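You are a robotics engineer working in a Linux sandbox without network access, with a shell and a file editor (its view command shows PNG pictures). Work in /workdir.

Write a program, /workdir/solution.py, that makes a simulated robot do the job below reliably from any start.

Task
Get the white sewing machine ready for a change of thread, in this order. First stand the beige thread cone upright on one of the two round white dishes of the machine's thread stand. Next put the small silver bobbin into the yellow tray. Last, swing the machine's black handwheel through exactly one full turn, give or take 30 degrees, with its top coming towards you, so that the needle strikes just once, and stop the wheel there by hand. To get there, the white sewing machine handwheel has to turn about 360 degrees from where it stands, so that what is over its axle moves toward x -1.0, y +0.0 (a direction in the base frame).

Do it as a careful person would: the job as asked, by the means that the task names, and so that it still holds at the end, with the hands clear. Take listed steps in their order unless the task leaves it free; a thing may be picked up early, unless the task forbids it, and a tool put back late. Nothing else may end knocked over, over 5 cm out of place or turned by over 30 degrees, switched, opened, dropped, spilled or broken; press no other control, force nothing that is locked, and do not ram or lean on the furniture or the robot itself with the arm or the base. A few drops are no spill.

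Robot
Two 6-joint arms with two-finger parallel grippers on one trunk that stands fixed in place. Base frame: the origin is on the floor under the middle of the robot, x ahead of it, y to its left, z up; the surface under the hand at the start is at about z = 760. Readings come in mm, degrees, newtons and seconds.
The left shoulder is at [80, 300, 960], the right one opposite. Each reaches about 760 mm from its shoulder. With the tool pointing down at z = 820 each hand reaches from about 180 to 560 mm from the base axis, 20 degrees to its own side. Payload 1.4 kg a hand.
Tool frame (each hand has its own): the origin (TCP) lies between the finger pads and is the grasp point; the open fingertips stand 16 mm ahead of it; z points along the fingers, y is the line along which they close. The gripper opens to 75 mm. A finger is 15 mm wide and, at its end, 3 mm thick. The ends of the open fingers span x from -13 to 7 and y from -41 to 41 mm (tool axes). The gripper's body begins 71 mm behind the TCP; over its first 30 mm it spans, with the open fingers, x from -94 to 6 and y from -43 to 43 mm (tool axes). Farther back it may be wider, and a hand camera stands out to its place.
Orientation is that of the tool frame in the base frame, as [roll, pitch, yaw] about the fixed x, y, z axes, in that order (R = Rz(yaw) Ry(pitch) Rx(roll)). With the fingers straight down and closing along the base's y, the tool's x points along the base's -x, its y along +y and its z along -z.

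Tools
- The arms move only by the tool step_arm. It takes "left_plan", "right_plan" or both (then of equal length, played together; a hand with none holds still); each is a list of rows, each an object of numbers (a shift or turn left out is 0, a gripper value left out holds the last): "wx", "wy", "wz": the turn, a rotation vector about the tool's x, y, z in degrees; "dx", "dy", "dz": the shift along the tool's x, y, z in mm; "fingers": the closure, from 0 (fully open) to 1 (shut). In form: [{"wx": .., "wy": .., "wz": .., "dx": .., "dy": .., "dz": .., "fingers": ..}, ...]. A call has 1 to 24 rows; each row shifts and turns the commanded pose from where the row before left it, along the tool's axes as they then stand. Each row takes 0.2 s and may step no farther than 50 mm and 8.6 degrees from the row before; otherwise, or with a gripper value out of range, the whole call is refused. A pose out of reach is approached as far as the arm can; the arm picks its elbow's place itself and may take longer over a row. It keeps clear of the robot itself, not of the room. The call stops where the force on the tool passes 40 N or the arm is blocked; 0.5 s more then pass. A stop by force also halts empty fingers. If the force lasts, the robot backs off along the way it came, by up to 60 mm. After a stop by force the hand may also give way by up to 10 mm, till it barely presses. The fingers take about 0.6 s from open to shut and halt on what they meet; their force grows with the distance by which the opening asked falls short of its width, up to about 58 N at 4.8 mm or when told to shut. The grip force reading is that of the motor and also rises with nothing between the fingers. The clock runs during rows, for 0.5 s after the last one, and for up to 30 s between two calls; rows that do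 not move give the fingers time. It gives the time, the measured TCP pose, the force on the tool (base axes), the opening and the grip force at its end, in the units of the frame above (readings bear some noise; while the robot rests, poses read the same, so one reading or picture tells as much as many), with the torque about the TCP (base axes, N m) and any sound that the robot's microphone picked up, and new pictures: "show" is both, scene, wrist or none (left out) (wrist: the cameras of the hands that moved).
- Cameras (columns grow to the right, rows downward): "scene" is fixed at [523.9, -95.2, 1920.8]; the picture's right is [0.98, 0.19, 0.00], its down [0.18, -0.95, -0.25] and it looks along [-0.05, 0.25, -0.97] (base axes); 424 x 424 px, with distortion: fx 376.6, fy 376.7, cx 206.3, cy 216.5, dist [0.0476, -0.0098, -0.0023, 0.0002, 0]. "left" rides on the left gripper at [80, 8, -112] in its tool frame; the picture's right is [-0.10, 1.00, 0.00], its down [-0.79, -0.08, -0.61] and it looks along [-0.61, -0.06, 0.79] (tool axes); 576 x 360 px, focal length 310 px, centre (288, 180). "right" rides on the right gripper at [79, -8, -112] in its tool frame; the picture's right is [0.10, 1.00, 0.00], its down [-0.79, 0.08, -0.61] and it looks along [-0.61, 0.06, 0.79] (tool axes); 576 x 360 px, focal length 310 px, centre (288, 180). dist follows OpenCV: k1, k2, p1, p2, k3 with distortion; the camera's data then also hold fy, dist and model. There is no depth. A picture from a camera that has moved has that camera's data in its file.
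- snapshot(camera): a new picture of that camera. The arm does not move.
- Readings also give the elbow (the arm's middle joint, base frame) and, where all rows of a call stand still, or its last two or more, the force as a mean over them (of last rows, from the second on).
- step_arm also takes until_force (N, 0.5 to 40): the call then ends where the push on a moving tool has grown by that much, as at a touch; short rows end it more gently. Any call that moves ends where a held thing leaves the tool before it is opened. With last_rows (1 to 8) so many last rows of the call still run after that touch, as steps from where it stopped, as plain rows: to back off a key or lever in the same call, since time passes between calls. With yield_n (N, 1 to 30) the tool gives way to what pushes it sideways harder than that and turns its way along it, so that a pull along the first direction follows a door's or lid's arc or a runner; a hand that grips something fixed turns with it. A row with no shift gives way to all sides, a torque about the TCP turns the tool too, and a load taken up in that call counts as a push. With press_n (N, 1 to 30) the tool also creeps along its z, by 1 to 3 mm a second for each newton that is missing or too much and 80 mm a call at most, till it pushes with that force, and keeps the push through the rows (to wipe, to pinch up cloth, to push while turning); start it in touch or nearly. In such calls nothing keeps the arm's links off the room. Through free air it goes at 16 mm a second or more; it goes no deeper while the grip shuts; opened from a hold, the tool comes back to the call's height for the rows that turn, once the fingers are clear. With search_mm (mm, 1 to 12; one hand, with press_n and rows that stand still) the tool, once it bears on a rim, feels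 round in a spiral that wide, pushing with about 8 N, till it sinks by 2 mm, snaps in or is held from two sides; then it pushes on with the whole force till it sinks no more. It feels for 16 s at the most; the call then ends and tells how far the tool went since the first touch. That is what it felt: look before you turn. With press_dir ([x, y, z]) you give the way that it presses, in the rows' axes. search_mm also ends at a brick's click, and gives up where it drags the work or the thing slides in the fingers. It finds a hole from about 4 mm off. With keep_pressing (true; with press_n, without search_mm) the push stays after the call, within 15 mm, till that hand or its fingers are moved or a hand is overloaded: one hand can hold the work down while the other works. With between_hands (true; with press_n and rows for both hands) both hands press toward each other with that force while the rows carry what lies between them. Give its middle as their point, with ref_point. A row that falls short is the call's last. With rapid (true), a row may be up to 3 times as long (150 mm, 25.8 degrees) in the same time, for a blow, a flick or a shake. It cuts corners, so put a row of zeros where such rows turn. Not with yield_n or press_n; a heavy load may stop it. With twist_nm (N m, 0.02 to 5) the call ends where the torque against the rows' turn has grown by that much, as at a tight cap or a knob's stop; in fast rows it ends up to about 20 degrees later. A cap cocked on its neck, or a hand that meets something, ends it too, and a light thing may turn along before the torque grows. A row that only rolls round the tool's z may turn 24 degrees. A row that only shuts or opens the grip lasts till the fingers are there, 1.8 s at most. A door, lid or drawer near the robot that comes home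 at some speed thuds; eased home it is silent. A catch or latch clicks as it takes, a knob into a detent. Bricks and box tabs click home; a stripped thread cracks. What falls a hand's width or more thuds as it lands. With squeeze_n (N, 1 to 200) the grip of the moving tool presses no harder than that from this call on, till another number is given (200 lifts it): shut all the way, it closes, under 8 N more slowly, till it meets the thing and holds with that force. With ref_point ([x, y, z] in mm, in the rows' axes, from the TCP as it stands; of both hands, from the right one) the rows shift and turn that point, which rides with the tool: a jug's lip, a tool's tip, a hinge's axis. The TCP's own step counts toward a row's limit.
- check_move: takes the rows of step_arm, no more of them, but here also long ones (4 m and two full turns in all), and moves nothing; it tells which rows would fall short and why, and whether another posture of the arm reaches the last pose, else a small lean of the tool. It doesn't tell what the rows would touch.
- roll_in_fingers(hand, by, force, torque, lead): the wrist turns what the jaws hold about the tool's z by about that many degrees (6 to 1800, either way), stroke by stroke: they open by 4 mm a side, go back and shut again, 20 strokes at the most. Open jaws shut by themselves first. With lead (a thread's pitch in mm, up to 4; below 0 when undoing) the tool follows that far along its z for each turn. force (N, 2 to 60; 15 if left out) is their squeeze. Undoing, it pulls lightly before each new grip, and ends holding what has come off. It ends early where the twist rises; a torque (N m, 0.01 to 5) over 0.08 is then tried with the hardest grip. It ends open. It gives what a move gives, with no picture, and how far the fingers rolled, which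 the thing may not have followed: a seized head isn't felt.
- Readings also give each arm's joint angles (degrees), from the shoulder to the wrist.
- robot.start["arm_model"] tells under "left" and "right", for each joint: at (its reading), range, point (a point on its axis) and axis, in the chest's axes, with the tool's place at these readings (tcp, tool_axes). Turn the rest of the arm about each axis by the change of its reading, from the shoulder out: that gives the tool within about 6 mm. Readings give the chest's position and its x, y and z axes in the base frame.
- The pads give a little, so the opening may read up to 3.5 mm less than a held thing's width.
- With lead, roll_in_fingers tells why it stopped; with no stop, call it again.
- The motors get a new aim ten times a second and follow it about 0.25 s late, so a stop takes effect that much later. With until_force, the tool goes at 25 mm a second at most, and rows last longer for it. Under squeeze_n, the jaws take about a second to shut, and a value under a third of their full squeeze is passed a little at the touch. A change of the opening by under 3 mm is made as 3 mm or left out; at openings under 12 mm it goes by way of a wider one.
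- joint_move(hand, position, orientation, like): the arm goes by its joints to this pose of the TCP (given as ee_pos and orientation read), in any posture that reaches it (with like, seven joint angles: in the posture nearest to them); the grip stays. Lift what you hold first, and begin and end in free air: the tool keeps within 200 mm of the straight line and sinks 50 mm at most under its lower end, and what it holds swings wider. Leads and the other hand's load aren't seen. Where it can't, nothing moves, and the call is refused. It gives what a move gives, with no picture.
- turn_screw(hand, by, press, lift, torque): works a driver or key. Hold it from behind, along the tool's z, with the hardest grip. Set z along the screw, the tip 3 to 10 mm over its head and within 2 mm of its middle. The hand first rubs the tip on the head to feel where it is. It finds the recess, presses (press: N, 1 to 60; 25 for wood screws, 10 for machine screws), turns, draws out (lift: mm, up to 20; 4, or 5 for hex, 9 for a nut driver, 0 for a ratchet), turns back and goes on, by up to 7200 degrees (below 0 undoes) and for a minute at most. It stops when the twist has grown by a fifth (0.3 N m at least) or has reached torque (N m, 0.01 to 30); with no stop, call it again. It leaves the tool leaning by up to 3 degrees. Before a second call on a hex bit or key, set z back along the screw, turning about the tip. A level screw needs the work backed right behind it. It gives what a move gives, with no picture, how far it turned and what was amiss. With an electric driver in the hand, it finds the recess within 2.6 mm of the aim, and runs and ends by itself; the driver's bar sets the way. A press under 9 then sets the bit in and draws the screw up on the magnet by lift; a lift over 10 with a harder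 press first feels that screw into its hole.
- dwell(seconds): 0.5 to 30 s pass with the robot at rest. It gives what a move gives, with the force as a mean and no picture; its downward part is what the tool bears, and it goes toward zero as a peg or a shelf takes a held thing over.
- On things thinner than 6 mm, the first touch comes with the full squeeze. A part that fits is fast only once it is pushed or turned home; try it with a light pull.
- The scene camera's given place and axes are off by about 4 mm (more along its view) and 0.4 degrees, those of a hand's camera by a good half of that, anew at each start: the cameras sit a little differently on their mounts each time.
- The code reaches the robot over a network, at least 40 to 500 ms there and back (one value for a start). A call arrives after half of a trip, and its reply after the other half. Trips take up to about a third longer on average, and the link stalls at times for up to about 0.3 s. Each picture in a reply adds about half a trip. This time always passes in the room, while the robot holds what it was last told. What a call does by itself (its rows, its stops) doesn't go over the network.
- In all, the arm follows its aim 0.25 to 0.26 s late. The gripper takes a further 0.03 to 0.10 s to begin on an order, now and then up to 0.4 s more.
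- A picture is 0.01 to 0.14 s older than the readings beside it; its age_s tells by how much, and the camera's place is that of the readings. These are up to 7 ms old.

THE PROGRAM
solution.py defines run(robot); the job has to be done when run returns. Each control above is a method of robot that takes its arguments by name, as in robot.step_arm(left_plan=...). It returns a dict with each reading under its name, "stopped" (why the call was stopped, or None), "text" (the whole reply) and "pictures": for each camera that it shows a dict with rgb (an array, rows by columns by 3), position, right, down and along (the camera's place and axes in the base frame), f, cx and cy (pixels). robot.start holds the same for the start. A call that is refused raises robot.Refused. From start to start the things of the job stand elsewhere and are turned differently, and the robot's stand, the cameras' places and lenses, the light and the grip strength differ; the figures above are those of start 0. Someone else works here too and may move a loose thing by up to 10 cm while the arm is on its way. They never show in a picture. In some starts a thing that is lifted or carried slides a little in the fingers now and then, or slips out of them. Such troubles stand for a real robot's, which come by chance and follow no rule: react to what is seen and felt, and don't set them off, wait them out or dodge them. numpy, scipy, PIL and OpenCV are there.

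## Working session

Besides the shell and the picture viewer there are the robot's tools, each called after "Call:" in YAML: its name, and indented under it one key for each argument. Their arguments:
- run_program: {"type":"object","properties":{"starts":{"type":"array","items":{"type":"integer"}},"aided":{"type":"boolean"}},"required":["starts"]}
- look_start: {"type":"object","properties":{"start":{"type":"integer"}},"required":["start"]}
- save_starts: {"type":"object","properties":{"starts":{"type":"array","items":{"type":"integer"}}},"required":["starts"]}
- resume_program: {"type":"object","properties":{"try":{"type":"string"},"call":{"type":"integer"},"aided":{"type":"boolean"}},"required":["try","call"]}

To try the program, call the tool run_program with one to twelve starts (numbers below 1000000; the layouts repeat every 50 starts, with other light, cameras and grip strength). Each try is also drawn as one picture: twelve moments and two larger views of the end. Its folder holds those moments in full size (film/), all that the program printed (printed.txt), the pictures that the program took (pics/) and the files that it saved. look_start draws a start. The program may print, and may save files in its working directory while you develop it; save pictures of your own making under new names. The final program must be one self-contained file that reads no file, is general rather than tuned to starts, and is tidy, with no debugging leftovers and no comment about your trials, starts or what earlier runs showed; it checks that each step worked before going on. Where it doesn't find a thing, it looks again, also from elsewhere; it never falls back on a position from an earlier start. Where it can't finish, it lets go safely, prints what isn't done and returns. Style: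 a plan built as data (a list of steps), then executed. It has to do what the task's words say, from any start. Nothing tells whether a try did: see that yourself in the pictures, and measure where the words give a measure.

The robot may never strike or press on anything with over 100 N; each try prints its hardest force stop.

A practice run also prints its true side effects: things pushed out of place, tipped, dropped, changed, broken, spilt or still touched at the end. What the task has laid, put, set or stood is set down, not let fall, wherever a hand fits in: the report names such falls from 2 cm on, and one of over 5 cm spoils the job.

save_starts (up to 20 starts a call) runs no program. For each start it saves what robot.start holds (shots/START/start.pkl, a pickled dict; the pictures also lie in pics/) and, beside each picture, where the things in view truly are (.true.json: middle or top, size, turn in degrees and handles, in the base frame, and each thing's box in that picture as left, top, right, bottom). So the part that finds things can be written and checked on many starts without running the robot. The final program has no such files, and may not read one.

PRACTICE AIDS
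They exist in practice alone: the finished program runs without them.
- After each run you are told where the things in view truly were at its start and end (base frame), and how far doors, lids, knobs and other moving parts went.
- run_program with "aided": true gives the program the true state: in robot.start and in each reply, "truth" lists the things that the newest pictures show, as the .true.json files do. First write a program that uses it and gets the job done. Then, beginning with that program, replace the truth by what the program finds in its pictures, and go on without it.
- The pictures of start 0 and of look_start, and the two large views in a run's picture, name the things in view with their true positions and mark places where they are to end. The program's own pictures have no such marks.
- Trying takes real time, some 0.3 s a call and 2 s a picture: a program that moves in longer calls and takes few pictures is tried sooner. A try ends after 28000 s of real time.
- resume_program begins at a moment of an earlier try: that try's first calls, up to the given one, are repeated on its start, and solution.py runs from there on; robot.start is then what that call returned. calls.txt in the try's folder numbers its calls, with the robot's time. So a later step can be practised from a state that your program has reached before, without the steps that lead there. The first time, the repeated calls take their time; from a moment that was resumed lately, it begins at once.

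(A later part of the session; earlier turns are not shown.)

Call:
run_program:
  starts: [22,27,28,29,30,32,38,41,42]
  aided: true

```text
start 22: the program ran to its end; ended at 212 s after 152 calls; force stops 0; side effects: none; picture: runs/026_start22/film.png
truly, at the start (base frame, mm): thread cone middle [562.0, 156.0, 853.0], turned 107.0 degrees; white sewing machine thread stand top [765.0, 180.0, 966.0], turned -90.0 degrees; bobbin middle [377.0, 136.0, 785.0], turned 162.0 degrees; finished tray top [330.0, 457.0, 783.0], turned -83.0 degrees; white sewing machine handwheel middle [535.0, 351.0, 1005.0], turned to -0.0 degrees (shut 0.0, open 360.0); notepad middle [420.0, -340.0, 764.0], turned 100.0 degrees; white sewing machine reverse lever middle [457.0, 448.0, 855.0], turned to 0.0 degrees (shut 0.0, open 30.0); oil can middle [500.0, -200.0, 853.0], turned 130.0 degrees; parts tray middle [330.0, 457.0, 789.0], turned -83.0 degrees; thread cone middle [380.0, -70.0, 845.0], turned 177.0 degrees; seam tape roll middle [550.0, -80.0, 766.0], turned 90.0 degrees; thread cone middle [680.0, -220.0, 833.0], turned -179.0 degrees; tape measure middle [700.0, -390.0, 793.0], turned 120.0 degrees; thread cone middle [700.0, -100.0, 833.0], turned 27.0 degrees; white sewing machine bobbin cover middle [535.0, 653.0, 799.0], slid to 0.0 (shut 0.0, open 70.0); cardboard core middle [560.0, -580.0, 660.0], turned 90.0 degrees
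truly, at the end (base frame, mm): thread cone middle [750.0, 256.0, 1039.0], turned 126.0 degrees; white sewing machine thread stand top [765.0, 180.0, 966.0], turned -90.0 degrees; bobbin middle [344.0, 466.0, 789.0], turned -95.0 degrees; finished tray top [330.0, 457.0, 783.0], turned -83.0 degrees; white sewing machine handwheel middle [535.0, 351.0, 1005.0], turned to 357.5 degrees (shut 0.0, open 360.0); white sewing machine stitch dial middle [465.0, 435.0, 930.0], turned to 90.0 degrees (shut 0.0, open 180.0); parts tray middle [330.0, 457.0, 789.0], turned -83.0 degrees; notepad middle [420.0, -340.0, 764.0], turned 100.0 degrees; oil can middle [500.0, -200.0, 853.0], turned 130.0 degrees; thread cone middle [380.0, -70.0, 845.0], turned 177.0 degrees
truly, parts that move: white sewing machine handwheel turns from 0 (shut) to 360 (open) degrees: -0 at the start, -0 to 357.5 on the way, 357.5 at the end; white sewing machine reverse lever turns from 0 (shut) to 30 (open) degrees: 0 at the start, 0 to 0 on the way, 0 at the end; white sewing machine bobbin cover slides from 0 (shut) to 70 (open) mm: 0 at the start, 0 to 0 on the way, 0 at the end; white sewing machine presser foot slides from 0 (shut) to 18 (open) mm: -0 at the start, -0 to -0 on the way, -0 at the end; white sewing machine table power switch turns from 0 (shut) to 90 (open) degrees: 0 at the start, 0 to 0 on the way, 0 at the end; white sewing machine stitch dial turns from 0 (shut) to 180 (open) degrees: 90 at the start, 90 to 90 on the way, 90 at the end
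pick up the bobbin: the bobbin is not where it seemed to be
Done.

start 27: the program ran to its end; ended at 196 s after 135 calls; force stops 0; side effects: none; picture: runs/026_start27/film.png
truly, at the start (base frame, mm): thread cone middle [602.0, -213.0, 853.0], turned 93.0 degrees; white sewing machine thread stand top [765.0, -220.0, 966.0], turned -90.0 degrees; bobbin middle [447.0, -170.0, 785.0], turned 178.0 degrees; finished tray top [340.0, -20.0, 783.0], turned 90.0 degrees; white sewing machine handwheel middle [535.0, -49.0, 1005.0], turned to -0.0 degrees (shut 0.0, open 360.0); thread cone middle [380.0, -470.0, 845.0], turned 177.0 degrees; white sewing machine foot lifter middle [496.0, 415.0, 912.0], turned to -0.0 degrees (shut 0.0, open 60.0); white sewing machine bobbin cover middle [535.0, 253.0, 799.0], slid to 0.0 (shut 0.0, open 70.0); seam tape roll middle [550.0, -480.0, 766.0], turned 90.0 degrees; white sewing machine reverse lever middle [457.0, 48.0, 855.0], turned to 0.0 degrees (shut 0.0, open 30.0); oil can middle [500.0, -600.0, 853.0], turned 130.0 degrees; parts tray middle [340.0, -20.0, 789.0], turned 90.0 degrees; white sewing machine stitch dial middle [465.0, 35.0, 930.0], turned to 90.0 degrees (shut 0.0, open 180.0); thread cone middle [700.0, -500.0, 833.0], turned 27.0 degrees; cross screwdriver middle [720.0, -415.0, 772.0], turned -180.0 degrees; thread cone middle [680.0, -620.0, 833.0], turned -179.0 degrees
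truly, at the end (base frame, mm): thread cone middle [773.0, -308.0, 1039.0], turned 82.0 degrees; white sewing machine thread stand top [765.0, -220.0, 966.0], turned -90.0 degrees; bobbin middle [338.0, -26.0, 789.0], turned 160.0 degrees; finished tray top [341.0, -25.0, 783.0], turned 90.0 degrees; white sewing machine handwheel middle [535.0, -49.0, 1005.0], turned to 358.8 degrees (shut 0.0, open 360.0); thread cone middle [380.0, -470.0, 845.0], turned 177.0 degrees; white sewing machine foot lifter middle [496.0, 415.0, 912.0], turned to -0.0 degrees (shut 0.0, open 60.0); white sewing machine bobbin cover middle [535.0, 253.0, 799.0], slid to 0.0 (shut 0.0, open 70.0); white sewing machine stitch dial middle [465.0, 35.0, 930.0], turned to 90.0 degrees (shut 0.0, open 180.0); white sewing machine reverse lever middle [457.0, 48.0, 855.0], turned to 0.0 degrees (shut 0.0, open 30.0); oil can middle [500.0, -600.0, 853.0], turned 130.0 degrees; parts tray middle [341.0, -25.0, 789.0], turned 90.0 degrees; seam tape roll middle [550.0, -480.0, 766.0], turned 90.0 degrees
truly, parts that move: white sewing machine handwheel turns from 0 (shut) to 360 (open) degrees: -0 at the start, -0 to 358.8 on the way, 358.8 at the end; white sewing machine foot lifter turns from 0 (shut) to 60 (open) degrees: -0 at the start, -0 to -0 on the way, -0 at the end; white sewing machine bobbin cover slides from 0 (shut) to 70 (open) mm: 0 at the start, 0 to 0 on the way, 0 at the end; white sewing machine reverse lever turns from 0 (shut) to 30 (open) degrees: 0 at the start, 0 to 0 on the way, 0 at the end; white sewing machine stitch dial turns from 0 (shut) to 180 (open) degrees: 90 at the start, 90 to 90 on the way, 90 at the end; white sewing machine presser foot slides from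 0 (shut) to 18 (open) mm: -0 at the start, -0 to -0 on the way, -0 at the end
Done.

start 28: the program ran to its end; ended at 213 s after 131 calls; force stops 0; side effects: none; picture: runs/026_start28/film.png
truly, at the start (base frame, mm): thread cone middle [625.0, -224.0, 853.0], turned 20.0 degrees; white sewing machine thread stand top [765.0, -120.0, 966.0], turned -90.0 degrees; bobbin middle [431.0, -136.0, 785.0], turned 20.0 degrees; finished tray top [342.0, 198.0, 783.0], turned 92.0 degrees; white sewing machine handwheel middle [535.0, 51.0, 1005.0], turned to -0.0 degrees (shut 0.0, open 360.0); thread cone middle [380.0, -370.0, 845.0], turned 177.0 degrees; seam tape roll middle [550.0, -380.0, 766.0], turned 90.0 degrees; parts tray middle [342.0, 198.0, 789.0], turned 92.0 degrees; oil can middle [500.0, -500.0, 853.0], turned 130.0 degrees; white sewing machine reverse lever middle [457.0, 148.0, 855.0], turned to 0.0 degrees (shut 0.0, open 30.0); thread cone middle [700.0, -400.0, 833.0], turned 27.0 degrees; white sewing machine stitch dial middle [465.0, 135.0, 930.0], turned to 90.0 degrees (shut 0.0, open 180.0); white sewing machine bobbin cover middle [535.0, 353.0, 799.0], slid to 0.0 (shut 0.0, open 70.0); cross screwdriver middle [720.0, -315.0, 772.0], turned -180.0 degrees; white sewing machine foot lifter middle [496.0, 515.0, 912.0], turned to -0.0 degrees (shut 0.0, open 60.0); thread cone middle [680.0, -520.0, 833.0], turned -179.0 degrees
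truly, at the end (base frame, mm): thread cone middle [768.0, -203.0, 1039.0], turned 81.0 degrees; white sewing machine thread stand top [765.0, -120.0, 966.0], turned -90.0 degrees; bobbin middle [346.0, 194.0, 789.0], turned 72.0 degrees; finished tray top [343.0, 198.0, 783.0], turned 92.0 degrees; white sewing machine handwheel middle [535.0, 51.0, 1005.0], turned to 360.0 degrees (shut 0.0, open 360.0); thread cone middle [380.0, -370.0, 845.0], turned 177.0 degrees; white sewing machine foot lifter middle [496.0, 515.0, 912.0], turned to -0.0 degrees (shut 0.0, open 60.0); parts tray middle [343.0, 198.0, 789.0], turned 92.0 degrees; oil can middle [500.0, -500.0, 853.0], turned 130.0 degrees; white sewing machine presser foot middle [543.0, 460.0, 831.0], slid to -0.0 (shut 0.0, open 18.0); white sewing machine stitch dial middle [465.0, 135.0, 930.0], turned to 90.0 degrees (shut 0.0, open 180.0); white sewing machine bobbin cover middle [535.0, 353.0, 799.0], slid to 0.0 (shut 0.0, open 70.0); white sewing machine reverse lever middle [457.0, 148.0, 855.0], turned to 0.0 degrees (shut 0.0, open 30.0); seam tape roll middle [550.0, -380.0, 766.0], turned 90.0 degrees; notepad middle [420.0, -640.0, 764.0], turned 100.0 degrees
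truly, parts that move: white sewing machine handwheel turns from 0 (shut) to 360 (open) degrees: -0 at the start, -0 to 360 on the way, 360 at the end; white sewing machine reverse lever turns from 0 (shut) to 30 (open) degrees: 0 at the start, 0 to 0 on the way, 0 at the end; white sewing machine stitch dial turns from 0 (shut) to 180 (open) degrees: 90 at the start, 90 to 90 on the way, 90 at the end; white sewing machine bobbin cover slides from 0 (shut) to 70 (open) mm: 0 at the start, 0 to 0 on the way, 0 at the end; white sewing machine foot lifter turns from 0 (shut) to 60 (open) degrees: -0 at the start, -0 to -0 on the way, -0 at the end; white sewing machine table power switch turns from 0 (shut) to 90 (open) degrees: 0 at the start, 0 to 0 on the way, 0 at the end; white sewing machine presser foot slides from 0 (shut) to 18 (open) mm: -0 at the start, -0 to -0 on the way, -0 at the end
Done.

start 29: the program ran to its end; ended at 237 s after 147 calls; force stops 0; side effects: none; picture: runs/026_start29/film.png
truly, at the start (base frame, mm): thread cone middle [567.0, 55.0, 853.0], turned 61.0 degrees; white sewing machine thread stand top [715.0, -70.0, 966.0], turned -90.0 degrees; bobbin middle [401.0, -65.0, 785.0], turned 159.0 degrees; finished tray top [292.0, 120.0, 783.0], turned -82.0 degrees; white sewing machine handwheel middle [485.0, 101.0, 1005.0], turned to -0.0 degrees (shut 0.0, open 360.0); thread cone middle [330.0, -320.0, 845.0], turned 177.0 degrees; oil can middle [450.0, -450.0, 853.0], turned 130.0 degrees; seam tape roll middle [500.0, -330.0, 766.0], turned 90.0 degrees; white sewing machine reverse lever middle [407.0, 198.0, 855.0], turned to 0.0 degrees (shut 0.0, open 30.0); white sewing machine bobbin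 cover middle [485.0, 403.0, 799.0], slid to 0.0 (shut 0.0, open 70.0); white sewing machine stitch dial middle [415.0, 185.0, 930.0], turned to 90.0 degrees (shut 0.0, open 180.0); white sewing machine foot lifter middle [446.0, 565.0, 912.0], turned to -0.0 degrees (shut 0.0, open 60.0); thread cone middle [650.0, -350.0, 833.0], turned 27.0 degrees; parts tray middle [292.0, 120.0, 789.0], turned -82.0 degrees; thread cone middle [630.0, -470.0, 833.0], turned -179.0 degrees; cross screwdriver middle [670.0, -265.0, 772.0], turned -180.0 degrees
truly, at the end (base frame, mm): thread cone middle [703.0, -149.0, 1039.0], turned 31.0 degrees; white sewing machine thread stand top [715.0, -70.0, 966.0], turned -90.0 degrees; bobbin middle [293.0, 123.0, 789.0], turned 175.0 degrees; finished tray top [292.0, 120.0, 783.0], turned -82.0 degrees; white sewing machine handwheel middle [485.0, 101.0, 1005.0], turned to 357.4 degrees (shut 0.0, open 360.0); thread cone middle [330.0, -320.0, 845.0], turned 177.0 degrees; oil can middle [450.0, -450.0, 853.0], turned 130.0 degrees; white sewing machine stitch dial middle [415.0, 185.0, 930.0], turned to 90.0 degrees (shut 0.0, open 180.0); white sewing machine reverse lever middle [407.0, 198.0, 855.0], turned to 0.0 degrees (shut 0.0, open 30.0); seam tape roll middle [500.0, -330.0, 766.0], turned 90.0 degrees; notepad middle [370.0, -590.0, 764.0], turned 100.0 degrees; parts tray middle [292.0, 120.0, 789.0], turned -82.0 degrees; thread cone middle [650.0, -350.0, 833.0], turned 27.0 degrees; thread cone middle [630.0, -470.0, 833.0], turned -179.0 degrees
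truly, parts that move: white sewing machine handwheel turns from 0 (shut) to 360 (open) degrees: -0 at the start, -0 to 357.4 on the way, 357.4 at the end; white sewing machine reverse lever turns from 0 (shut) to 30 (open) degrees: 0 at the start, 0 to 0 on the way, 0 at the end; white sewing machine bobbin cover slides from 0 (shut) to 70 (open) mm: 0 at the start, 0 to 0 on the way, 0 at the end; white sewing machine stitch dial turns from 0 (shut) to 180 (open) degrees: 90 at the start, 90 to 90 on the way, 90 at the end; white sewing machine foot lifter turns from 0 (shut) to 60 (open) degrees: -0 at the start, -0 to -0 on the way, -0 at the end; white sewing machine presser foot slides from 0 (shut) to 18 (open) mm: -0 at the start, -0 to -0 on the way, -0 at the end
pick up the bobbin: the bobbin is not where it seemed to be
Done.

start 30: the program ran to its end; ended at 214 s after 147 calls; force stops 0; side effects: none; picture: runs/026_start30/film.png
truly, at the start (base frame, mm): thread cone middle [527.0, -134.0, 853.0], turned 144.0 degrees; white sewing machine thread stand top [715.0, -70.0, 966.0], turned -90.0 degrees; bobbin middle [331.0, -100.0, 785.0], turned 38.0 degrees; finished tray top [277.0, 62.0, 783.0], turned 112.0 degrees; white sewing machine handwheel middle [485.0, 101.0, 1005.0], turned to -0.0 degrees (shut 0.0, open 360.0); thread cone middle [330.0, -320.0, 845.0], turned 177.0 degrees; oil can middle [450.0, -450.0, 853.0], turned 130.0 degrees; seam tape roll middle [500.0, -330.0, 766.0], turned 90.0 degrees; white sewing machine bobbin cover middle [485.0, 403.0, 799.0], slid to 0.0 (shut 0.0, open 70.0); white sewing machine reverse lever middle [407.0, 198.0, 855.0], turned to 0.0 degrees (shut 0.0, open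 30.0); white sewing machine stitch dial middle [415.0, 185.0, 930.0], turned to 90.0 degrees (shut 0.0, open 180.0); white sewing machine foot lifter middle [446.0, 565.0, 912.0], turned to -0.0 degrees (shut 0.0, open 60.0); thread cone middle [650.0, -350.0, 833.0], turned 27.0 degrees; thread cone middle [630.0, -470.0, 833.0], turned -179.0 degrees; cross screwdriver middle [670.0, -265.0, 772.0], turned -180.0 degrees; notepad middle [370.0, -590.0, 764.0], turned 100.0 degrees
truly, at the end (base frame, mm): thread cone middle [717.0, -157.0, 1039.0], turned 173.0 degrees; white sewing machine thread stand top [715.0, -70.0, 966.0], turned -90.0 degrees; bobbin middle [272.0, 62.0, 789.0], turned 135.0 degrees; finished tray top [277.0, 62.0, 783.0], turned 112.0 degrees; white sewing machine handwheel middle [485.0, 101.0, 1005.0], turned to 360.3 degrees (shut 0.0, open 360.0); thread cone middle [330.0, -320.0, 845.0], turned 177.0 degrees; oil can middle [450.0, -450.0, 853.0], turned 130.0 degrees; white sewing machine foot lifter middle [446.0, 565.0, 912.0], turned to -0.0 degrees (shut 0.0, open 60.0); seam tape roll middle [500.0, -330.0, 766.0], turned 90.0 degrees; notepad middle [370.0, -590.0, 764.0], turned 100.0 degrees; white sewing machine presser foot middle [493.0, 510.0, 831.0], slid to -0.0 (shut 0.0, open 18.0); white sewing machine stitch dial middle [415.0, 185.0, 930.0], turned to 90.0 degrees (shut 0.0, open 180.0); white sewing machine bobbin cover middle [485.0, 403.0, 799.0], slid to 0.0 (shut 0.0, open 70.0); white sewing machine reverse lever middle [407.0, 198.0, 855.0], turned to 0.0 degrees (shut 0.0, open 30.0); thread cone middle [650.0, -350.0, 833.0], turned 27.0 degrees; thread cone middle [630.0, -470.0, 833.0], turned -179.0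 degrees
truly, parts that move: white sewing machine handwheel turns from 0 (shut) to 360 (open) degrees: -0 at the start, -0 to 360.3 on the way, 360.3 at the end; white sewing machine bobbin cover slides from 0 (shut) to 70 (open) mm: 0 at the start, 0 to 0 on the way, 0 at the end; white sewing machine reverse lever turns from 0 (shut) to 30 (open) degrees: 0 at the start, 0 to 0 on the way, 0 at the end; white sewing machine stitch dial turns from 0 (shut) to 180 (open) degrees: 90 at the start, 90 to 90 on the way, 90 at the end; white sewing machine foot lifter turns from 0 (shut) to 60 (open) degrees: -0 at the start, -0 to -0 on the way, -0 at the end; white sewing machine presser foot slides from 0 (shut) to 18 (open) mm: -0 at the start, -0 to -0 on the way, -0 at the end; white sewing machine table power switch turns from 0 (shut) to 90 (open) degrees: 0 at the start, 0 to 0 on the way, 0 at the end
Done.

start 32: the program ran to its end; ended at 206 s after 137 calls; force stops 0; side effects: none; picture: runs/026_start32/film.png
truly, at the start (base frame, mm): thread cone middle [577.0, -4.0, 853.0], turned -13.0 degrees; white sewing machine thread stand top [715.0, -70.0, 966.0], turned -90.0 degrees; bobbin middle [338.0, 10.0, 785.0], turned 152.0 degrees; finished tray top [284.0, 161.0, 783.0], turned 97.0 degrees; white sewing machine handwheel middle [485.0, 101.0, 1005.0], turned to -0.0 degrees (shut 0.0, open 360.0); thread cone middle [330.0, -320.0, 845.0], turned 177.0 degrees; oil can middle [450.0, -450.0, 853.0], turned 130.0 degrees; seam tape roll middle [500.0, -330.0, 766.0], turned 90.0 degrees; white sewing machine bobbin cover middle [485.0, 403.0, 799.0], slid to 0.0 (shut 0.0, open 70.0); white sewing machine reverse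 lever middle [407.0, 198.0, 855.0], turned to 0.0 degrees (shut 0.0, open 30.0); white sewing machine stitch dial middle [415.0, 185.0, 930.0], turned to 90.0 degrees (shut 0.0, open 180.0); parts tray middle [284.0, 161.0, 789.0], turned 97.0 degrees; white sewing machine foot lifter middle [446.0, 565.0, 912.0], turned to -0.0 degrees (shut 0.0, open 60.0); thread cone middle [650.0, -350.0, 833.0], turned 27.0 degrees; thread cone middle [630.0, -470.0, 833.0], turned -179.0 degrees; cross screwdriver middle [670.0, -265.0, 772.0], turned -180.0 degrees
truly, at the end (base frame, mm): thread cone middle [717.0, -152.0, 1039.0], turned -23.0 degrees; white sewing machine thread stand top [715.0, -70.0, 966.0], turned -90.0 degrees; bobbin middle [287.0, 152.0, 789.0], turned 179.0 degrees; finished tray top [281.0, 153.0, 783.0], turned 97.0 degrees; white sewing machine handwheel middle [485.0, 101.0, 1005.0], turned to 361.1 degrees (shut 0.0, open 360.0); thread cone middle [330.0, -320.0, 845.0], turned 177.0 degrees; oil can middle [450.0, -450.0, 853.0], turned 130.0 degrees; white sewing machine foot lifter middle [446.0, 565.0, 912.0], turned to -0.0 degrees (shut 0.0, open 60.0); seam tape roll middle [500.0, -330.0, 766.0], turned 90.0 degrees; notepad middle [370.0, -590.0, 764.0], turned 100.0 degrees; white sewing machine stitch dial middle [415.0, 185.0, 930.0], turned to 90.0 degrees (shut 0.0, open 180.0); white sewing machine reverse lever middle [407.0, 198.0, 855.0], turned to 0.0 degrees (shut 0.0, open 30.0); parts tray middle [281.0, 153.0, 789.0], turned 97.0 degrees; thread cone middle [650.0, -350.0, 833.0], turned 27.0 degrees; thread cone middle [630.0, -470.0, 833.0], turned -179.0 degrees
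truly, parts that move: white sewing machine handwheel turns from 0 (shut) to 360 (open) degrees: -0 at the start, -0 to 361.1 on the way, 361.1 at the end; white sewing machine bobbin cover slides from 0 (shut) to 70 (open) mm: 0 at the start, 0 to 0 on the way, 0 at the end; white sewing machine reverse lever turns from 0 (shut) to 30 (open) degrees: 0 at the start, 0 to 0 on the way, 0 at the end; white sewing machine stitch dial turns from 0 (shut) to 180 (open) degrees: 90 at the start, 90 to 90 on the way, 90 at the end; white sewing machine foot lifter turns from 0 (shut) to 60 (open) degrees: -0 at the start, -0 to -0 on the way, -0 at the end; white sewing machine table power switch turns from 0 (shut) to 90 (open) degrees: 0 at the start, 0 to 0 on the way, 0 at the end
lay the bobbin in the tray: the left arm fell short
Done.

start 38: the program ran to its end; ended at 221 s after 152 calls; force stops 0; side effects: none; picture: runs/026_start38/film.png
truly, at the start (base frame, mm): thread cone middle [654.0, -227.0, 853.0], turned -39.0 degrees; white sewing machine thread stand top [739.0, -343.0, 966.0], turned -135.0 degrees; bobbin middle [549.0, -125.0, 785.0], turned -59.0 degrees; finished tray top [519.0, 6.0, 783.0], turned 44.0 degrees; white sewing machine handwheel middle [697.0, -60.0, 1005.0], turned to -0.0 degrees (shut 0.0, open 360.0); thread cone middle [290.0, -247.0, 845.0], turned 132.0 degrees; seam tape roll middle [403.0, -375.0, 766.0], turned 45.0 degrees; oil can middle [283.0, -425.0, 853.0], turned 85.0 degrees; thread cone middle [495.0, -495.0, 833.0], turned -18.0 degrees; cross screwdriver middle [569.0, -449.0, 772.0], turned 135.0 degrees; thread cone middle [396.0, -566.0, 833.0], turned 136.0 degrees; white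 sewing machine table power switch middle [456.0, 67.0, 685.0], turned to 0.0 degrees (shut 0.0, open 90.0); parts tray middle [519.0, 6.0, 789.0], turned 44.0 degrees; notepad middle [127.0, -467.0, 764.0], turned 55.0 degrees; thread cone middle [615.0, -615.0, 845.0], turned 172.0 degrees; white sewing machine reverse lever middle [711.0, 64.0, 855.0], turned to 0.0 degrees (shut 0.0, open 30.0)
truly, at the end (base frame, mm): thread cone middle [677.0, -395.0, 1039.0], turned -29.0 degrees; white sewing machine thread stand top [739.0, -343.0, 966.0], turned -135.0 degrees; bobbin middle [525.0, 10.0, 789.0], turned -101.0 degrees; finished tray top [520.0, 8.0, 783.0], turned 44.0 degrees; white sewing machine handwheel middle [697.0, -60.0, 1005.0], turned to 357.6 degrees (shut 0.0, open 360.0); thread cone middle [290.0, -247.0, 845.0], turned 132.0 degrees; oil can middle [283.0, -425.0, 853.0], turned 85.0 degrees; seam tape roll middle [403.0, -375.0, 766.0], turned 45.0 degrees; notepad middle [127.0, -467.0, 764.0], turned 55.0 degrees; thread cone middle [396.0, -566.0, 833.0], turned 136.0 degrees; thread cone middle [495.0, -495.0, 833.0], turned -18.0 degrees; cross screwdriver middle [569.0, -449.0, 772.0], turned 135.0 degrees; tape measure middle [290.0, -700.0, 793.0], turned 75.0 degrees
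truly, parts that move: white sewing machine handwheel turns from 0 (shut) to 360 (open) degrees: -0 at the start, -0 to 357.6 on the way, 357.6 at the end; white sewing machine table power switch turns from 0 (shut) to 90 (open) degrees: 0 at the start, 0 to 0 on the way, 0 at the end; white sewing machine reverse lever turns from 0 (shut) to 30 (open) degrees: 0 at the start, 0 to 0 on the way, 0 at the end; white sewing machine stitch dial turns from 0 (shut) to 180 (open) degrees: 90 at the start, 90 to 90 on the way, 90 at the end; white sewing machine bobbin cover slides from 0 (shut) to 70 (open) mm: 0 at the start, 0 to 0 on the way, 0 at the end
Done.

start 41: the program ran to its end; ended at 296 s after 181 calls; force stops 0; side effects: none; picture: runs/026_start41/film.png
truly, at the start (base frame, mm): thread cone middle [552.0, 174.0, 853.0], turned -117.0 degrees; white sewing machine thread stand top [765.0, 80.0, 966.0], turned -90.0 degrees; bobbin middle [326.0, 7.0, 785.0], turned 143.0 degrees; finished tray top [377.0, 186.0, 783.0], turned 12.0 degrees; white sewing machine handwheel middle [535.0, 251.0, 1005.0], turned to -0.0 degrees (shut 0.0, open 360.0); oil can middle [500.0, -300.0, 853.0], turned 130.0 degrees; thread cone middle [380.0, -170.0, 845.0], turned 177.0 degrees; white sewing machine reverse lever middle [457.0, 348.0, 855.0], turned to 0.0 degrees (shut 0.0, open 30.0); parts tray middle [377.0, 186.0, 789.0], turned 12.0 degrees; white sewing machine stitch dial middle [465.0, 335.0, 930.0], turned to 90.0 degrees (shut 0.0, open 180.0); notepad middle [420.0, -440.0, 764.0], turned 100.0 degrees; seam tape roll middle [550.0, -180.0, 766.0], turned 90.0 degrees; white sewing machine table power switch middle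 [275.0, 170.0, 685.0], turned to 0.0 degrees (shut 0.0, open 90.0); thread cone middle [680.0, -320.0, 833.0], turned -179.0 degrees; thread cone middle [700.0, -200.0, 833.0], turned 27.0 degrees; white sewing machine bobbin cover middle [535.0, 553.0, 799.0], slid to 0.0 (shut 0.0, open 70.0)
truly, at the end (base frame, mm): thread cone middle [771.0, 166.0, 1039.0], turned -157.0 degrees; white sewing machine thread stand top [765.0, 80.0, 966.0], turned -90.0 degrees; bobbin middle [371.0, 189.0, 789.0], turned 125.0 degrees; finished tray top [376.0, 185.0, 783.0], turned 12.0 degrees; white sewing machine handwheel middle [535.0, 251.0, 1005.0], turned to 366.8 degrees (shut 0.0, open 360.0); white sewing machine stitch dial middle [465.0, 335.0, 930.0], turned to 90.0 degrees (shut 0.0, open 180.0); thread cone middle [380.0, -170.0, 845.0], turned 177.0 degrees; white sewing machine reverse lever middle [457.0, 348.0, 855.0], turned to 0.0 degrees (shut 0.0, open 30.0); oil can middle [500.0, -300.0, 853.0], turned 130.0 degrees; notepad middle [420.0, -440.0, 764.0], turned 100.0 degrees; parts tray middle [376.0, 185.0, 789.0], turned 12.0 degrees; seam tape roll middle [550.0, -180.0, 766.0], turned 90.0 degrees; white sewing machine foot lifter middle [496.0, 715.0, 912.0], turned to -0.0 degrees (shut 0.0, open 60.0); white sewing machine table power switch middle [275.0, 170.0, 685.0], turned to 0.0 degrees (shut 0.0, open 90.0)
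truly, parts that move: white sewing machine handwheel turns from 0 (shut) to 360 (open) degrees: -0 at the start, -0 to 366.8 on the way, 366.8 at the end; white sewing machine reverse lever turns from 0 (shut) to 30 (open) degrees: 0 at the start, 0 to 0 on the way, 0 at the end; white sewing machine stitch dial turns from 0 (shut) to 180 (open) degrees: 90 at the start, 90 to 90 on the way, 90 at the end; white sewing machine table power switch turns from 0 (shut) to 90 (open) degrees: 0 at the start, 0 to 0 on the way, 0 at the end; white sewing machine bobbin cover slides from 0 (shut) to 70 (open) mm: 0 at the start, 0 to 0 on the way, 0 at the end; white sewing machine foot lifter turns from 0 (shut) to 60 (open) degrees: -0 at the start, -0 to -0 on the way, -0 at the end
turn the handwheel once: the fingertips have slid from their place on the wheel
Done.

start 42: the program ran to its end; ended at 297 s after 168 calls; force stops 0; side effects: none; picture: runs/026_start42/film.png
truly, at the start (base frame, mm): thread cone middle [568.0, 187.0, 853.0], turned 109.0 degrees; white sewing machine thread stand top [765.0, 80.0, 966.0], turned -90.0 degrees; bobbin middle [380.0, 166.0, 785.0], turned -50.0 degrees; finished tray top [327.0, 414.0, 783.0], turned 79.0 degrees; white sewing machine handwheel middle [535.0, 251.0, 1005.0], turned to -0.0 degrees (shut 0.0, open 360.0); oil can middle [500.0, -300.0, 853.0], turned 130.0 degrees; thread cone middle [380.0, -170.0, 845.0], turned 177.0 degrees; parts tray middle [327.0, 414.0, 789.0], turned 79.0 degrees; white sewing machine reverse lever middle [457.0, 348.0, 855.0], turned to 0.0 degrees (shut 0.0, open 30.0); white sewing machine stitch dial middle [465.0, 335.0, 930.0], turned to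 90.0 degrees (shut 0.0, open 180.0); notepad middle [420.0, -440.0, 764.0], turned 100.0 degrees; seam tape roll middle [550.0, -180.0, 766.0], turned 90.0 degrees; white sewing machine table power switch middle [275.0, 170.0, 685.0], turned to 0.0 degrees (shut 0.0, open 90.0); thread cone middle [680.0, -320.0, 833.0], turned -179.0 degrees; thread cone middle [700.0, -200.0, 833.0], turned 27.0 degrees; white sewing machine bobbin cover middle [535.0, 553.0, 799.0], slid to 0.0 (shut 0.0, open 70.0)
truly, at the end (base frame, mm): thread cone middle [769.0, 168.0, 1039.0], turned 93.0 degrees; white sewing machine thread stand top [765.0, 80.0, 966.0], turned -90.0 degrees; bobbin middle [321.0, 410.0, 789.0], turned -16.0 degrees; finished tray top [327.0, 414.0, 783.0], turned 79.0 degrees; white sewing machine handwheel middle [535.0, 251.0, 1005.0], turned to 360.5 degrees (shut 0.0, open 360.0); thread cone middle [380.0, -170.0, 845.0], turned 177.0 degrees; parts tray middle [327.0, 414.0, 789.0], turned 79.0 degrees; oil can middle [500.0, -300.0, 853.0], turned 130.0 degrees; notepad middle [420.0, -440.0, 764.0], turned 100.0 degrees; white sewing machine stitch dial middle [465.0, 335.0, 930.0], turned to 90.0 degrees (shut 0.0, open 180.0); white sewing machine reverse lever middle [457.0, 348.0, 855.0], turned to 0.0 degrees (shut 0.0, open 30.0); seam tape roll middle [550.0, -180.0, 766.0], turned 90.0 degrees; white sewing machine foot lifter middle [496.0, 715.0, 912.0], turned to -0.0 degrees (shut 0.0, open 60.0); white sewing machine bobbin cover middle [535.0, 553.0, 799.0], slid to 0.0 (shut 0.0, open 70.0)
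truly, parts that move: white sewing machine handwheel turns from 0 (shut) to 360 (open) degrees: -0 at the start, -0 to 360.5 on the way, 360.5 at the end; white sewing machine reverse lever turns from 0 (shut) to 30 (open) degrees: 0 at the start, 0 to 0 on the way, 0 at the end; white sewing machine stitch dial turns from 0 (shut) to 180 (open) degrees: 90 at the start, 90 to 90 on the way, 90 at the end; white sewing machine table power switch turns from 0 (shut) to 90 (open) degrees: 0 at the start, 0 to 0 on the way, 0 at the end; white sewing machine bobbin cover slides from 0 (shut) to 70 (open) mm: 0 at the start, 0 to 0 on the way, 0 at the end; white sewing machine foot lifter turns from 0 (shut) to 60 (open) degrees: -0 at the start, -0 to -0 on the way, -0 at the end; white sewing machine presser foot slides from 0 (shut) to 18 (open) mm: -0 at the start, -0 to -0 on the way, -0 at the end
stand the cone on a dish: stopped in row 9 (left hand): the held thing left the tool; the commanded pose is now the measured one
Done.
```

```bash
cd /workdir; ls; wc -l src/*.py; cd dev; python t_sum.py 26
```

```text
dev
pics
runs
shots
solution.py
src
start0
  207 src/a_arm.py
   60 src/b_shapes.py
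  240 src/c_vision.py
  261 src/d_find.py
  110 src/e_room.py
  167 src/f_motion.py
  182 src/g_job.py
  191 src/h_cone.py
  177 src/i_bobbin.py
  126 src/j_wheel.py
   68 src/k_run.py
 1789 total
22 maxF 20@29 cg l1.04 pl 0.53 down[3, -1, 6] | bg 0.70 left -30.0 80.0 0.75 0.20 TROUBLE@52 the bobbin is not where it seemed to be | bg 0.60 left -90.0 70.0 0.69 0.74 0.76 T(-0 -1 z-1 g0) down[3, 3, 2] | cr 0.33 l strokes 17 N12 T3.8 unmarked 5 est 358 true [357.5]
27 maxF 18@114 cg r1.04 pl 0.40 down[6, 0, 5] | bg 0.65 right 20.0 70.0 0.67 0.57 0.66 T(3 -1 z1 g2) down[1, 2, 2] | cr 0.58 r strokes 16 N11 T3.0 unmarked 5 est 359 true [358.8]
28 maxF 14@103 cg r1.01 pl 0.55 down[6, 3, 0] | bg 0.60 left -50.0 60.0 0.74 0.71 0.60 T(-1 -1 z-1 g-1) down[6, -2, 3] | cr 0.69 r strokes 16 N11 T3.0 unmarked 5 est 360 true [360.0]
29 maxF 16@114 cg r1.21 pl 0.53 down[1, 1, 3] | bg 0.70 left -50.0 80.0 0.25 TROUBLE@47 the bobbin is not where it seemed to be | bg 0.70 right 20.0 80.0 0.80 0.61 0.62 T(-3 2 z1 g2) down[-1, 2, 2] | cr 0.69 r strokes 17 N11 T2.9 unmarked 3 est 357 true [357.4]
30 maxF 14@111 cg r1.22 pl 0.55 pl 0.61 down[2, 1, 4] | bg 0.70 left -60.0 80.0 0.78 0.80 0.84 T(-3 -1 z-0 g0) down[1, -1, 0] | cr 0.69 r strokes 18 N12 T3.3 unmarked 6 est 360 true [360.3]
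32 maxF 18@26 cg r1.22 pl 0.65 down[4, 1, 2] | bg 0.67 left -50.0 80.0 0.82 0.84 0.79 T(3 -0 z1 g6) down[0, -1, 1] TROUBLE@81 the left arm fell short | cr 0.69 r strokes 15 N10 T2.6 unmarked 3 est 361 true [361.1]
38 maxF 17@139 cg r1.23 pl 0.70 down[7, -1, 3] | bg 0.54 right 10.0 60.0 0.74 0.70 0.69 T(-7 -2 z2 g4) 0.68 T(4 2 z1 g4) down[0, 0, 2] | cr 0.69 r strokes 16 N12 T4.2 unmarked 5 est 358 true [357.6]
41 maxF 16@117 stops [125, 127, 129, 131, 133, 135, 137, 139, 141] cg l0.93 pl 0.46 down[5, 1, 4] | bg 0.65 left -50.0 70.0 0.79 0.79 0.82 T(-5 -1 z-2 g-4) 0.73 T(-0 -1 z-2 g-3) down[0, 1, 5] | cr 0.35 r TROUBLE@142 the fingertips have slid from their place on  | cr 0.35 r strokes 25 N14 T9.0 unmarked 6 est 367 true [366.8]
42 maxF 19@138 stops [31] cg l0.93 pl 0.39 TROUBLE@31 stopped in row 9 (left hand): the held thing  cg l0.93 pl 0.46 down[4, 2, 5] | bg 0.70 left -20.0 80.0 0.64 0.59 0.64 T(-3 0 z1 g3) down[3, 0, 1] | cr 0.35 r strokes 14 N10 T2.7 unmarked 6 est 361 true [360.5]
```

```bash
cd /workdir; cat src/k_run.py src/g_job.py
```

```text
# ---------------------------------------------------------------- the plan

Step = namedtuple("Step", "name actions is_done tries")

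PLAN = [Step("find the sewing machine", (locate_machine,), lambda job: job.rig.room is not None, 3),
        Step("pick up the thread cone", (take_cone,), lambda job: job.held == "cone" or cone_stands_on_dish(job), 8),
        Step("stand the cone on a dish", (stand_cone, survey), cone_stands_on_dish, 7),
        Step("pick up the bobbin", (take_bobbin,), lambda job: job.held == "bobbin" or job.bobbin_laid, 14),
        Step("lay the bobbin in the tray", (lay_bobbin, survey), lambda job: job.bobbin_laid, 6),
        Step("turn the handwheel once", (turn_wheel, survey), wheel_has_turned, 6)]


def back_off(job):
    """After trouble, take the hand back into free air, with what it still holds, and look at the table again."""
    arm = job.arm
    if arm is None:
        return
    arm.rest()
    if job.held:
        job.rig.call("dwell", seconds=1.5)
        if arm.opening < 6:
            job.give_up(None)
    elif 6 < arm.opening < 50:
        arm.fingers(WIDEST)
    if arm.refuge is not None:
        arm.slide(arm.refuge)
    glance(job)
    survey(job)


def let_go(job):
    """Put what the hand still holds back where it was taken from."""
    if job.held:
        put_back(job, job.origin)


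def attempt(job, name, *actions):
    try:
        for action in actions:
            action(job)
    except (Trouble, ValueError) as trouble:
        job.note("TROUBLE", name=name, what=str(trouble))  # DEV
        __import__("traceback").print_exc() if isinstance(trouble, ValueError) else None  # DEV
        print(f"{name}: {trouble}")
        return False
    return True


def steps_left(job):
    """The plan from its first step whose result does not hold."""
    return next((PLAN[number:] for number, step in enumerate(PLAN) if not step.is_done(job)), [])


def run(robot):
    job, tries = Job(robot), Counter()
    while left := steps_left(job):
        step = left[0]
        tries[step.name] += 1
        if tries[step.name] > step.tries:
            break
        if not attempt(job, step.name, *step.actions):
            attempt(job, "back off", back_off)
    if job.rig.room is not None:
        attempt(job, "let go", let_go)
        attempt(job, "take the hands away", park_arms)
    print("Not done: " + "; ".join(step.name for step in left if not step.is_done(job)) if left else "Done.")


# ---------------------------------------------------------------- the job's state and the survey

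THINGS = ("cone", "tray", "bobbin")
AZIMUTHS = np.arange(-180.0, 180.0, 10.0)
SEARCH_SPOTS = np.array([(x, y, TABLE_TOP) for x, y in ((-170, -170), (50, -170), (-190, 70), (-190, 270), (190, -20))])


class Job:
    """What is known about the things, and which arm is at work."""

    def __init__(self, robot):
        self.rig = Rig(robot)
        self.arm = None
        self.places = dict.fromkeys(THINGS)  # where each loose thing was last seen
        self.false_leads = []                # places at which the hand's camera did not find the bobbin
        self.failed_grips = []               # the hand and azimuth of each try that did not get it
        self.held = self.hold = None         # the thing in the hand, and its pose in the tool's frame
        self.origin = None                   # the tool's pose when it took that thing
        self.drift = np.zeros(3)             # from where the scene camera sees a thing to where the hand finds it
        self.lean = np.eye(4)                # how an upright thing seems to lean to the hand at work
        self.cone_carried = self.bobbin_laid = False
        self.mark = None                     # the angle at which the wheel's mark was last seen
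        self.turned = self.unseen = 0.0      # how far the mark had come by then, and the fingertips since

    def note(self, tag, **kw):  # DEV
        self.rig.robot.note(tag, hand=self.arm and self.arm.hand, fixes=dict(self.rig.camera_fixes), M=self.rig.machine, **kw)  # DEV

    def use(self, hand):
        """Put an arm to work and the other one out of the way."""
        for other in set(HANDS) - {hand}:
            self.rig.arms[other].park()
        self.arm = self.rig.arms[hand]
        return self.arm

    def record(self, thing, pose):
        """Note a thing's place, or with None that it is unknown, and keep the arms clear of it."""
        room = self.rig.room
        self.places[thing] = pose
        room.remove(thing)
        if thing == "cone" and pose is not None:
            room.put_balls(thing, placed(pose, CONE_BALLS))
        elif thing == "cone" and self.held != thing:
            room.put_boxes(thing, self.rig.machine, CONE_ANYWHERE)
        elif pose is not None:
            room.put_boxes(thing, pose, TRAY_WALLS if thing == "tray" else BOBBIN_BOXES)

    def take_up(self, thing, hold):
        self.held, self.hold = thing, hold
        self.arm.load = placed(hold @ shift(-self.drift[2] * UP), CONE_BALLS) if thing == "cone" else None
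        self.record(thing, None)

    def give_up(self, pose):
        """Note that the held thing has left the hand, and where it is if that is known."""
        thing, self.held, self.hold, self.arm.load = self.held, None, None, None
        self.record(thing, pose)

    def lose_track(self, thing):
        self.record(thing, None)
        return Trouble(f"the {thing} is not where it seemed to be")


def locate_machine(job):
    """Find the machine past the arms, then park them and place it afresh in the open view."""
    rig = job.rig
    for parked in (False, True):
        rig.camera_fixes["scene"], fix = np.eye(4), rig.camera_fixes["scene"]
        view = rig.look("scene")
        found = fit_machine(view, rig.machine) if parked else find_machine(view)
        if found is not None:
            rig.machine, rig.room, fix = found[0], Room(found[0]), inverse(view.pose) @ found[1]
        elif not parked:
            for arm in rig.arms.values():
                arm.slide(backed(arm.aimed, 0.0, 50.0), 25.0)
            raise Trouble("it does not show")
        view.pose, rig.camera_fixes["scene"], rig.overview = view.pose @ fix, fix, view
        for thing in THINGS:
            job.record(thing, None)
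        take_stock(job, view, THINGS)
        park_arms(job)


def best_bobbin(job, view):
    """The likeliest place of the bobbin within reach.

    The bed, which has round parts of its own, is less likely, as is a false lead; each of those makes the test stricter.
    """
    spots = table_spots(job.rig.machine, 2.5)
    spots = spots[spatial.distance.cdist(spots, list(ARM_BASE.values())).min(axis=1) < 740]
    leads = [(likeness - 0.25 * (place[2] > TABLE_TOP + 9)
              - 0.15 * sum(length(place - false) < 25 for false in job.false_leads), place)
             for likeness, place in find_bobbins(view, spots, 5)]
    likeness, place = max(leads, key=lambda lead: lead[0], default=(0.0, None))
    job.note("bobbin leads", scores=[lead[0] for lead in leads], best=place)  # DEV
    return shift(place) if likeness > 0.34 + 0.03 * min(len(job.false_leads), 4) else None


def take_stock(job, view, things):
    """Note where a picture shows the named things."""
    machine, seen = job.rig.machine, {}
    if "cone" in things and job.cone_carried:
        seen["cone"] = find_cone(view, np.vstack([patch(dish, 42, 6) for dish in apply(machine, DISHES)]))
    if "cone" in things and seen.get("cone") is None:
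        seen["cone"] = find_cone(view, table_spots(machine, 6.0))
    cone = job.places["cone"] if seen.get("cone") is None else seen["cone"]
    view.covered |= view.shape_mask(machine_shapes(machine))
    view.covered |= view.shape_mask([apply(cone, part[0]) for part in CONE_PARTS if cone is not None], 1)
    if "tray" in things:
        seen["tray"] = find_tray(view, table_spots(machine, 7.0))
    if "bobbin" in things:
        seen["bobbin"] = best_bobbin(job, view)
    for thing, pose in seen.items():
        if pose is not None:
            job.record(thing, pose)
    job.note("stock", **seen)  # DEV


def glance(job):
    """Take stock with the scene camera, the arms where they are."""
    job.rig.overview = job.rig.look("scene")
    take_stock(job, job.rig.overview, ("tray",) if job.held else THINGS)


def park_arms(job):
    """Park the arms, but for one that holds something; they rise first if they may be near an unseen cone."""
    for arm in job.rig.arms.values():
        if not (job.held and arm is job.arm):
            if job.places["cone"] is None and job.held != "cone":
                arm.rise(975.0)
            arm.park()


def survey(job):
    park_arms(job)
    glance(job)


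def locate(job, thing):
    """A thing's pose. If the scene camera has not shown it, the hands' cameras search the table."""
    rig = job.rig
    azimuths, dips = combinations(AZIMUTHS, (60.0, 75.0, 90.0))
    for spot in apply(rig.machine, SEARCH_SPOTS):
        if job.places[thing] is not None:
            break
        poses = shift(spot) @ aim(azimuths, dips) @ shift([50.0, 0.0, -250.0])
        inward = np.cos(np.radians(azimuths - heading(rig.machine[:3, 3] - spot)))
        options = []
        for hand in [job.arm.hand] if job.held else HANDS:
            scores = np.minimum(rig.room_now().ease(hand, poses[:, None], WIDEST), 0.7) + 0.003 * (dips - 90) + 0.05 * inward
            options.append((scores.max(), hand, np.argmax(scores)))
        score, hand, best = max(options)
        job.note("search", thing=thing, score=score, which=hand, az=azimuths[best], dip=dips[best])  # DEV
        if score > 0:
            arm = job.use(hand)
            arm.travel(poses[best])
            if not job.held:
                arm.fingers(WIDEST)
            take_stock(job, rig.look(hand), (thing,))
    if job.places[thing] is None:
        raise Trouble(f"the {thing} shows nowhere")
    return job.places[thing]


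def check_hold(job):
    if job.arm.opening < 6:
        raise Trouble(f"the {job.held} has slipped out of the fingers")


def set_down(job, pose, opening):
    """From just above a tool pose, lower the held thing till it is borne, and let go of it there."""
    arm = job.arm
    arm.slide(backed(pose, 0.0, 18.0))
    if not arm.lower_to_touch(45.0):
        raise Trouble(f"nothing bears the {job.held}")
    check_hold(job)
    arm.rest(-0.5 * UP)
    job.note("down", miss=arm.pose[:3, 3] - pose[:3, 3], opening=arm.opening)  # DEV
    place = arm.pose @ job.hold
    arm.fingers(0.0, 4.0)
    arm.fingers(opening)
    job.give_up(place)
```

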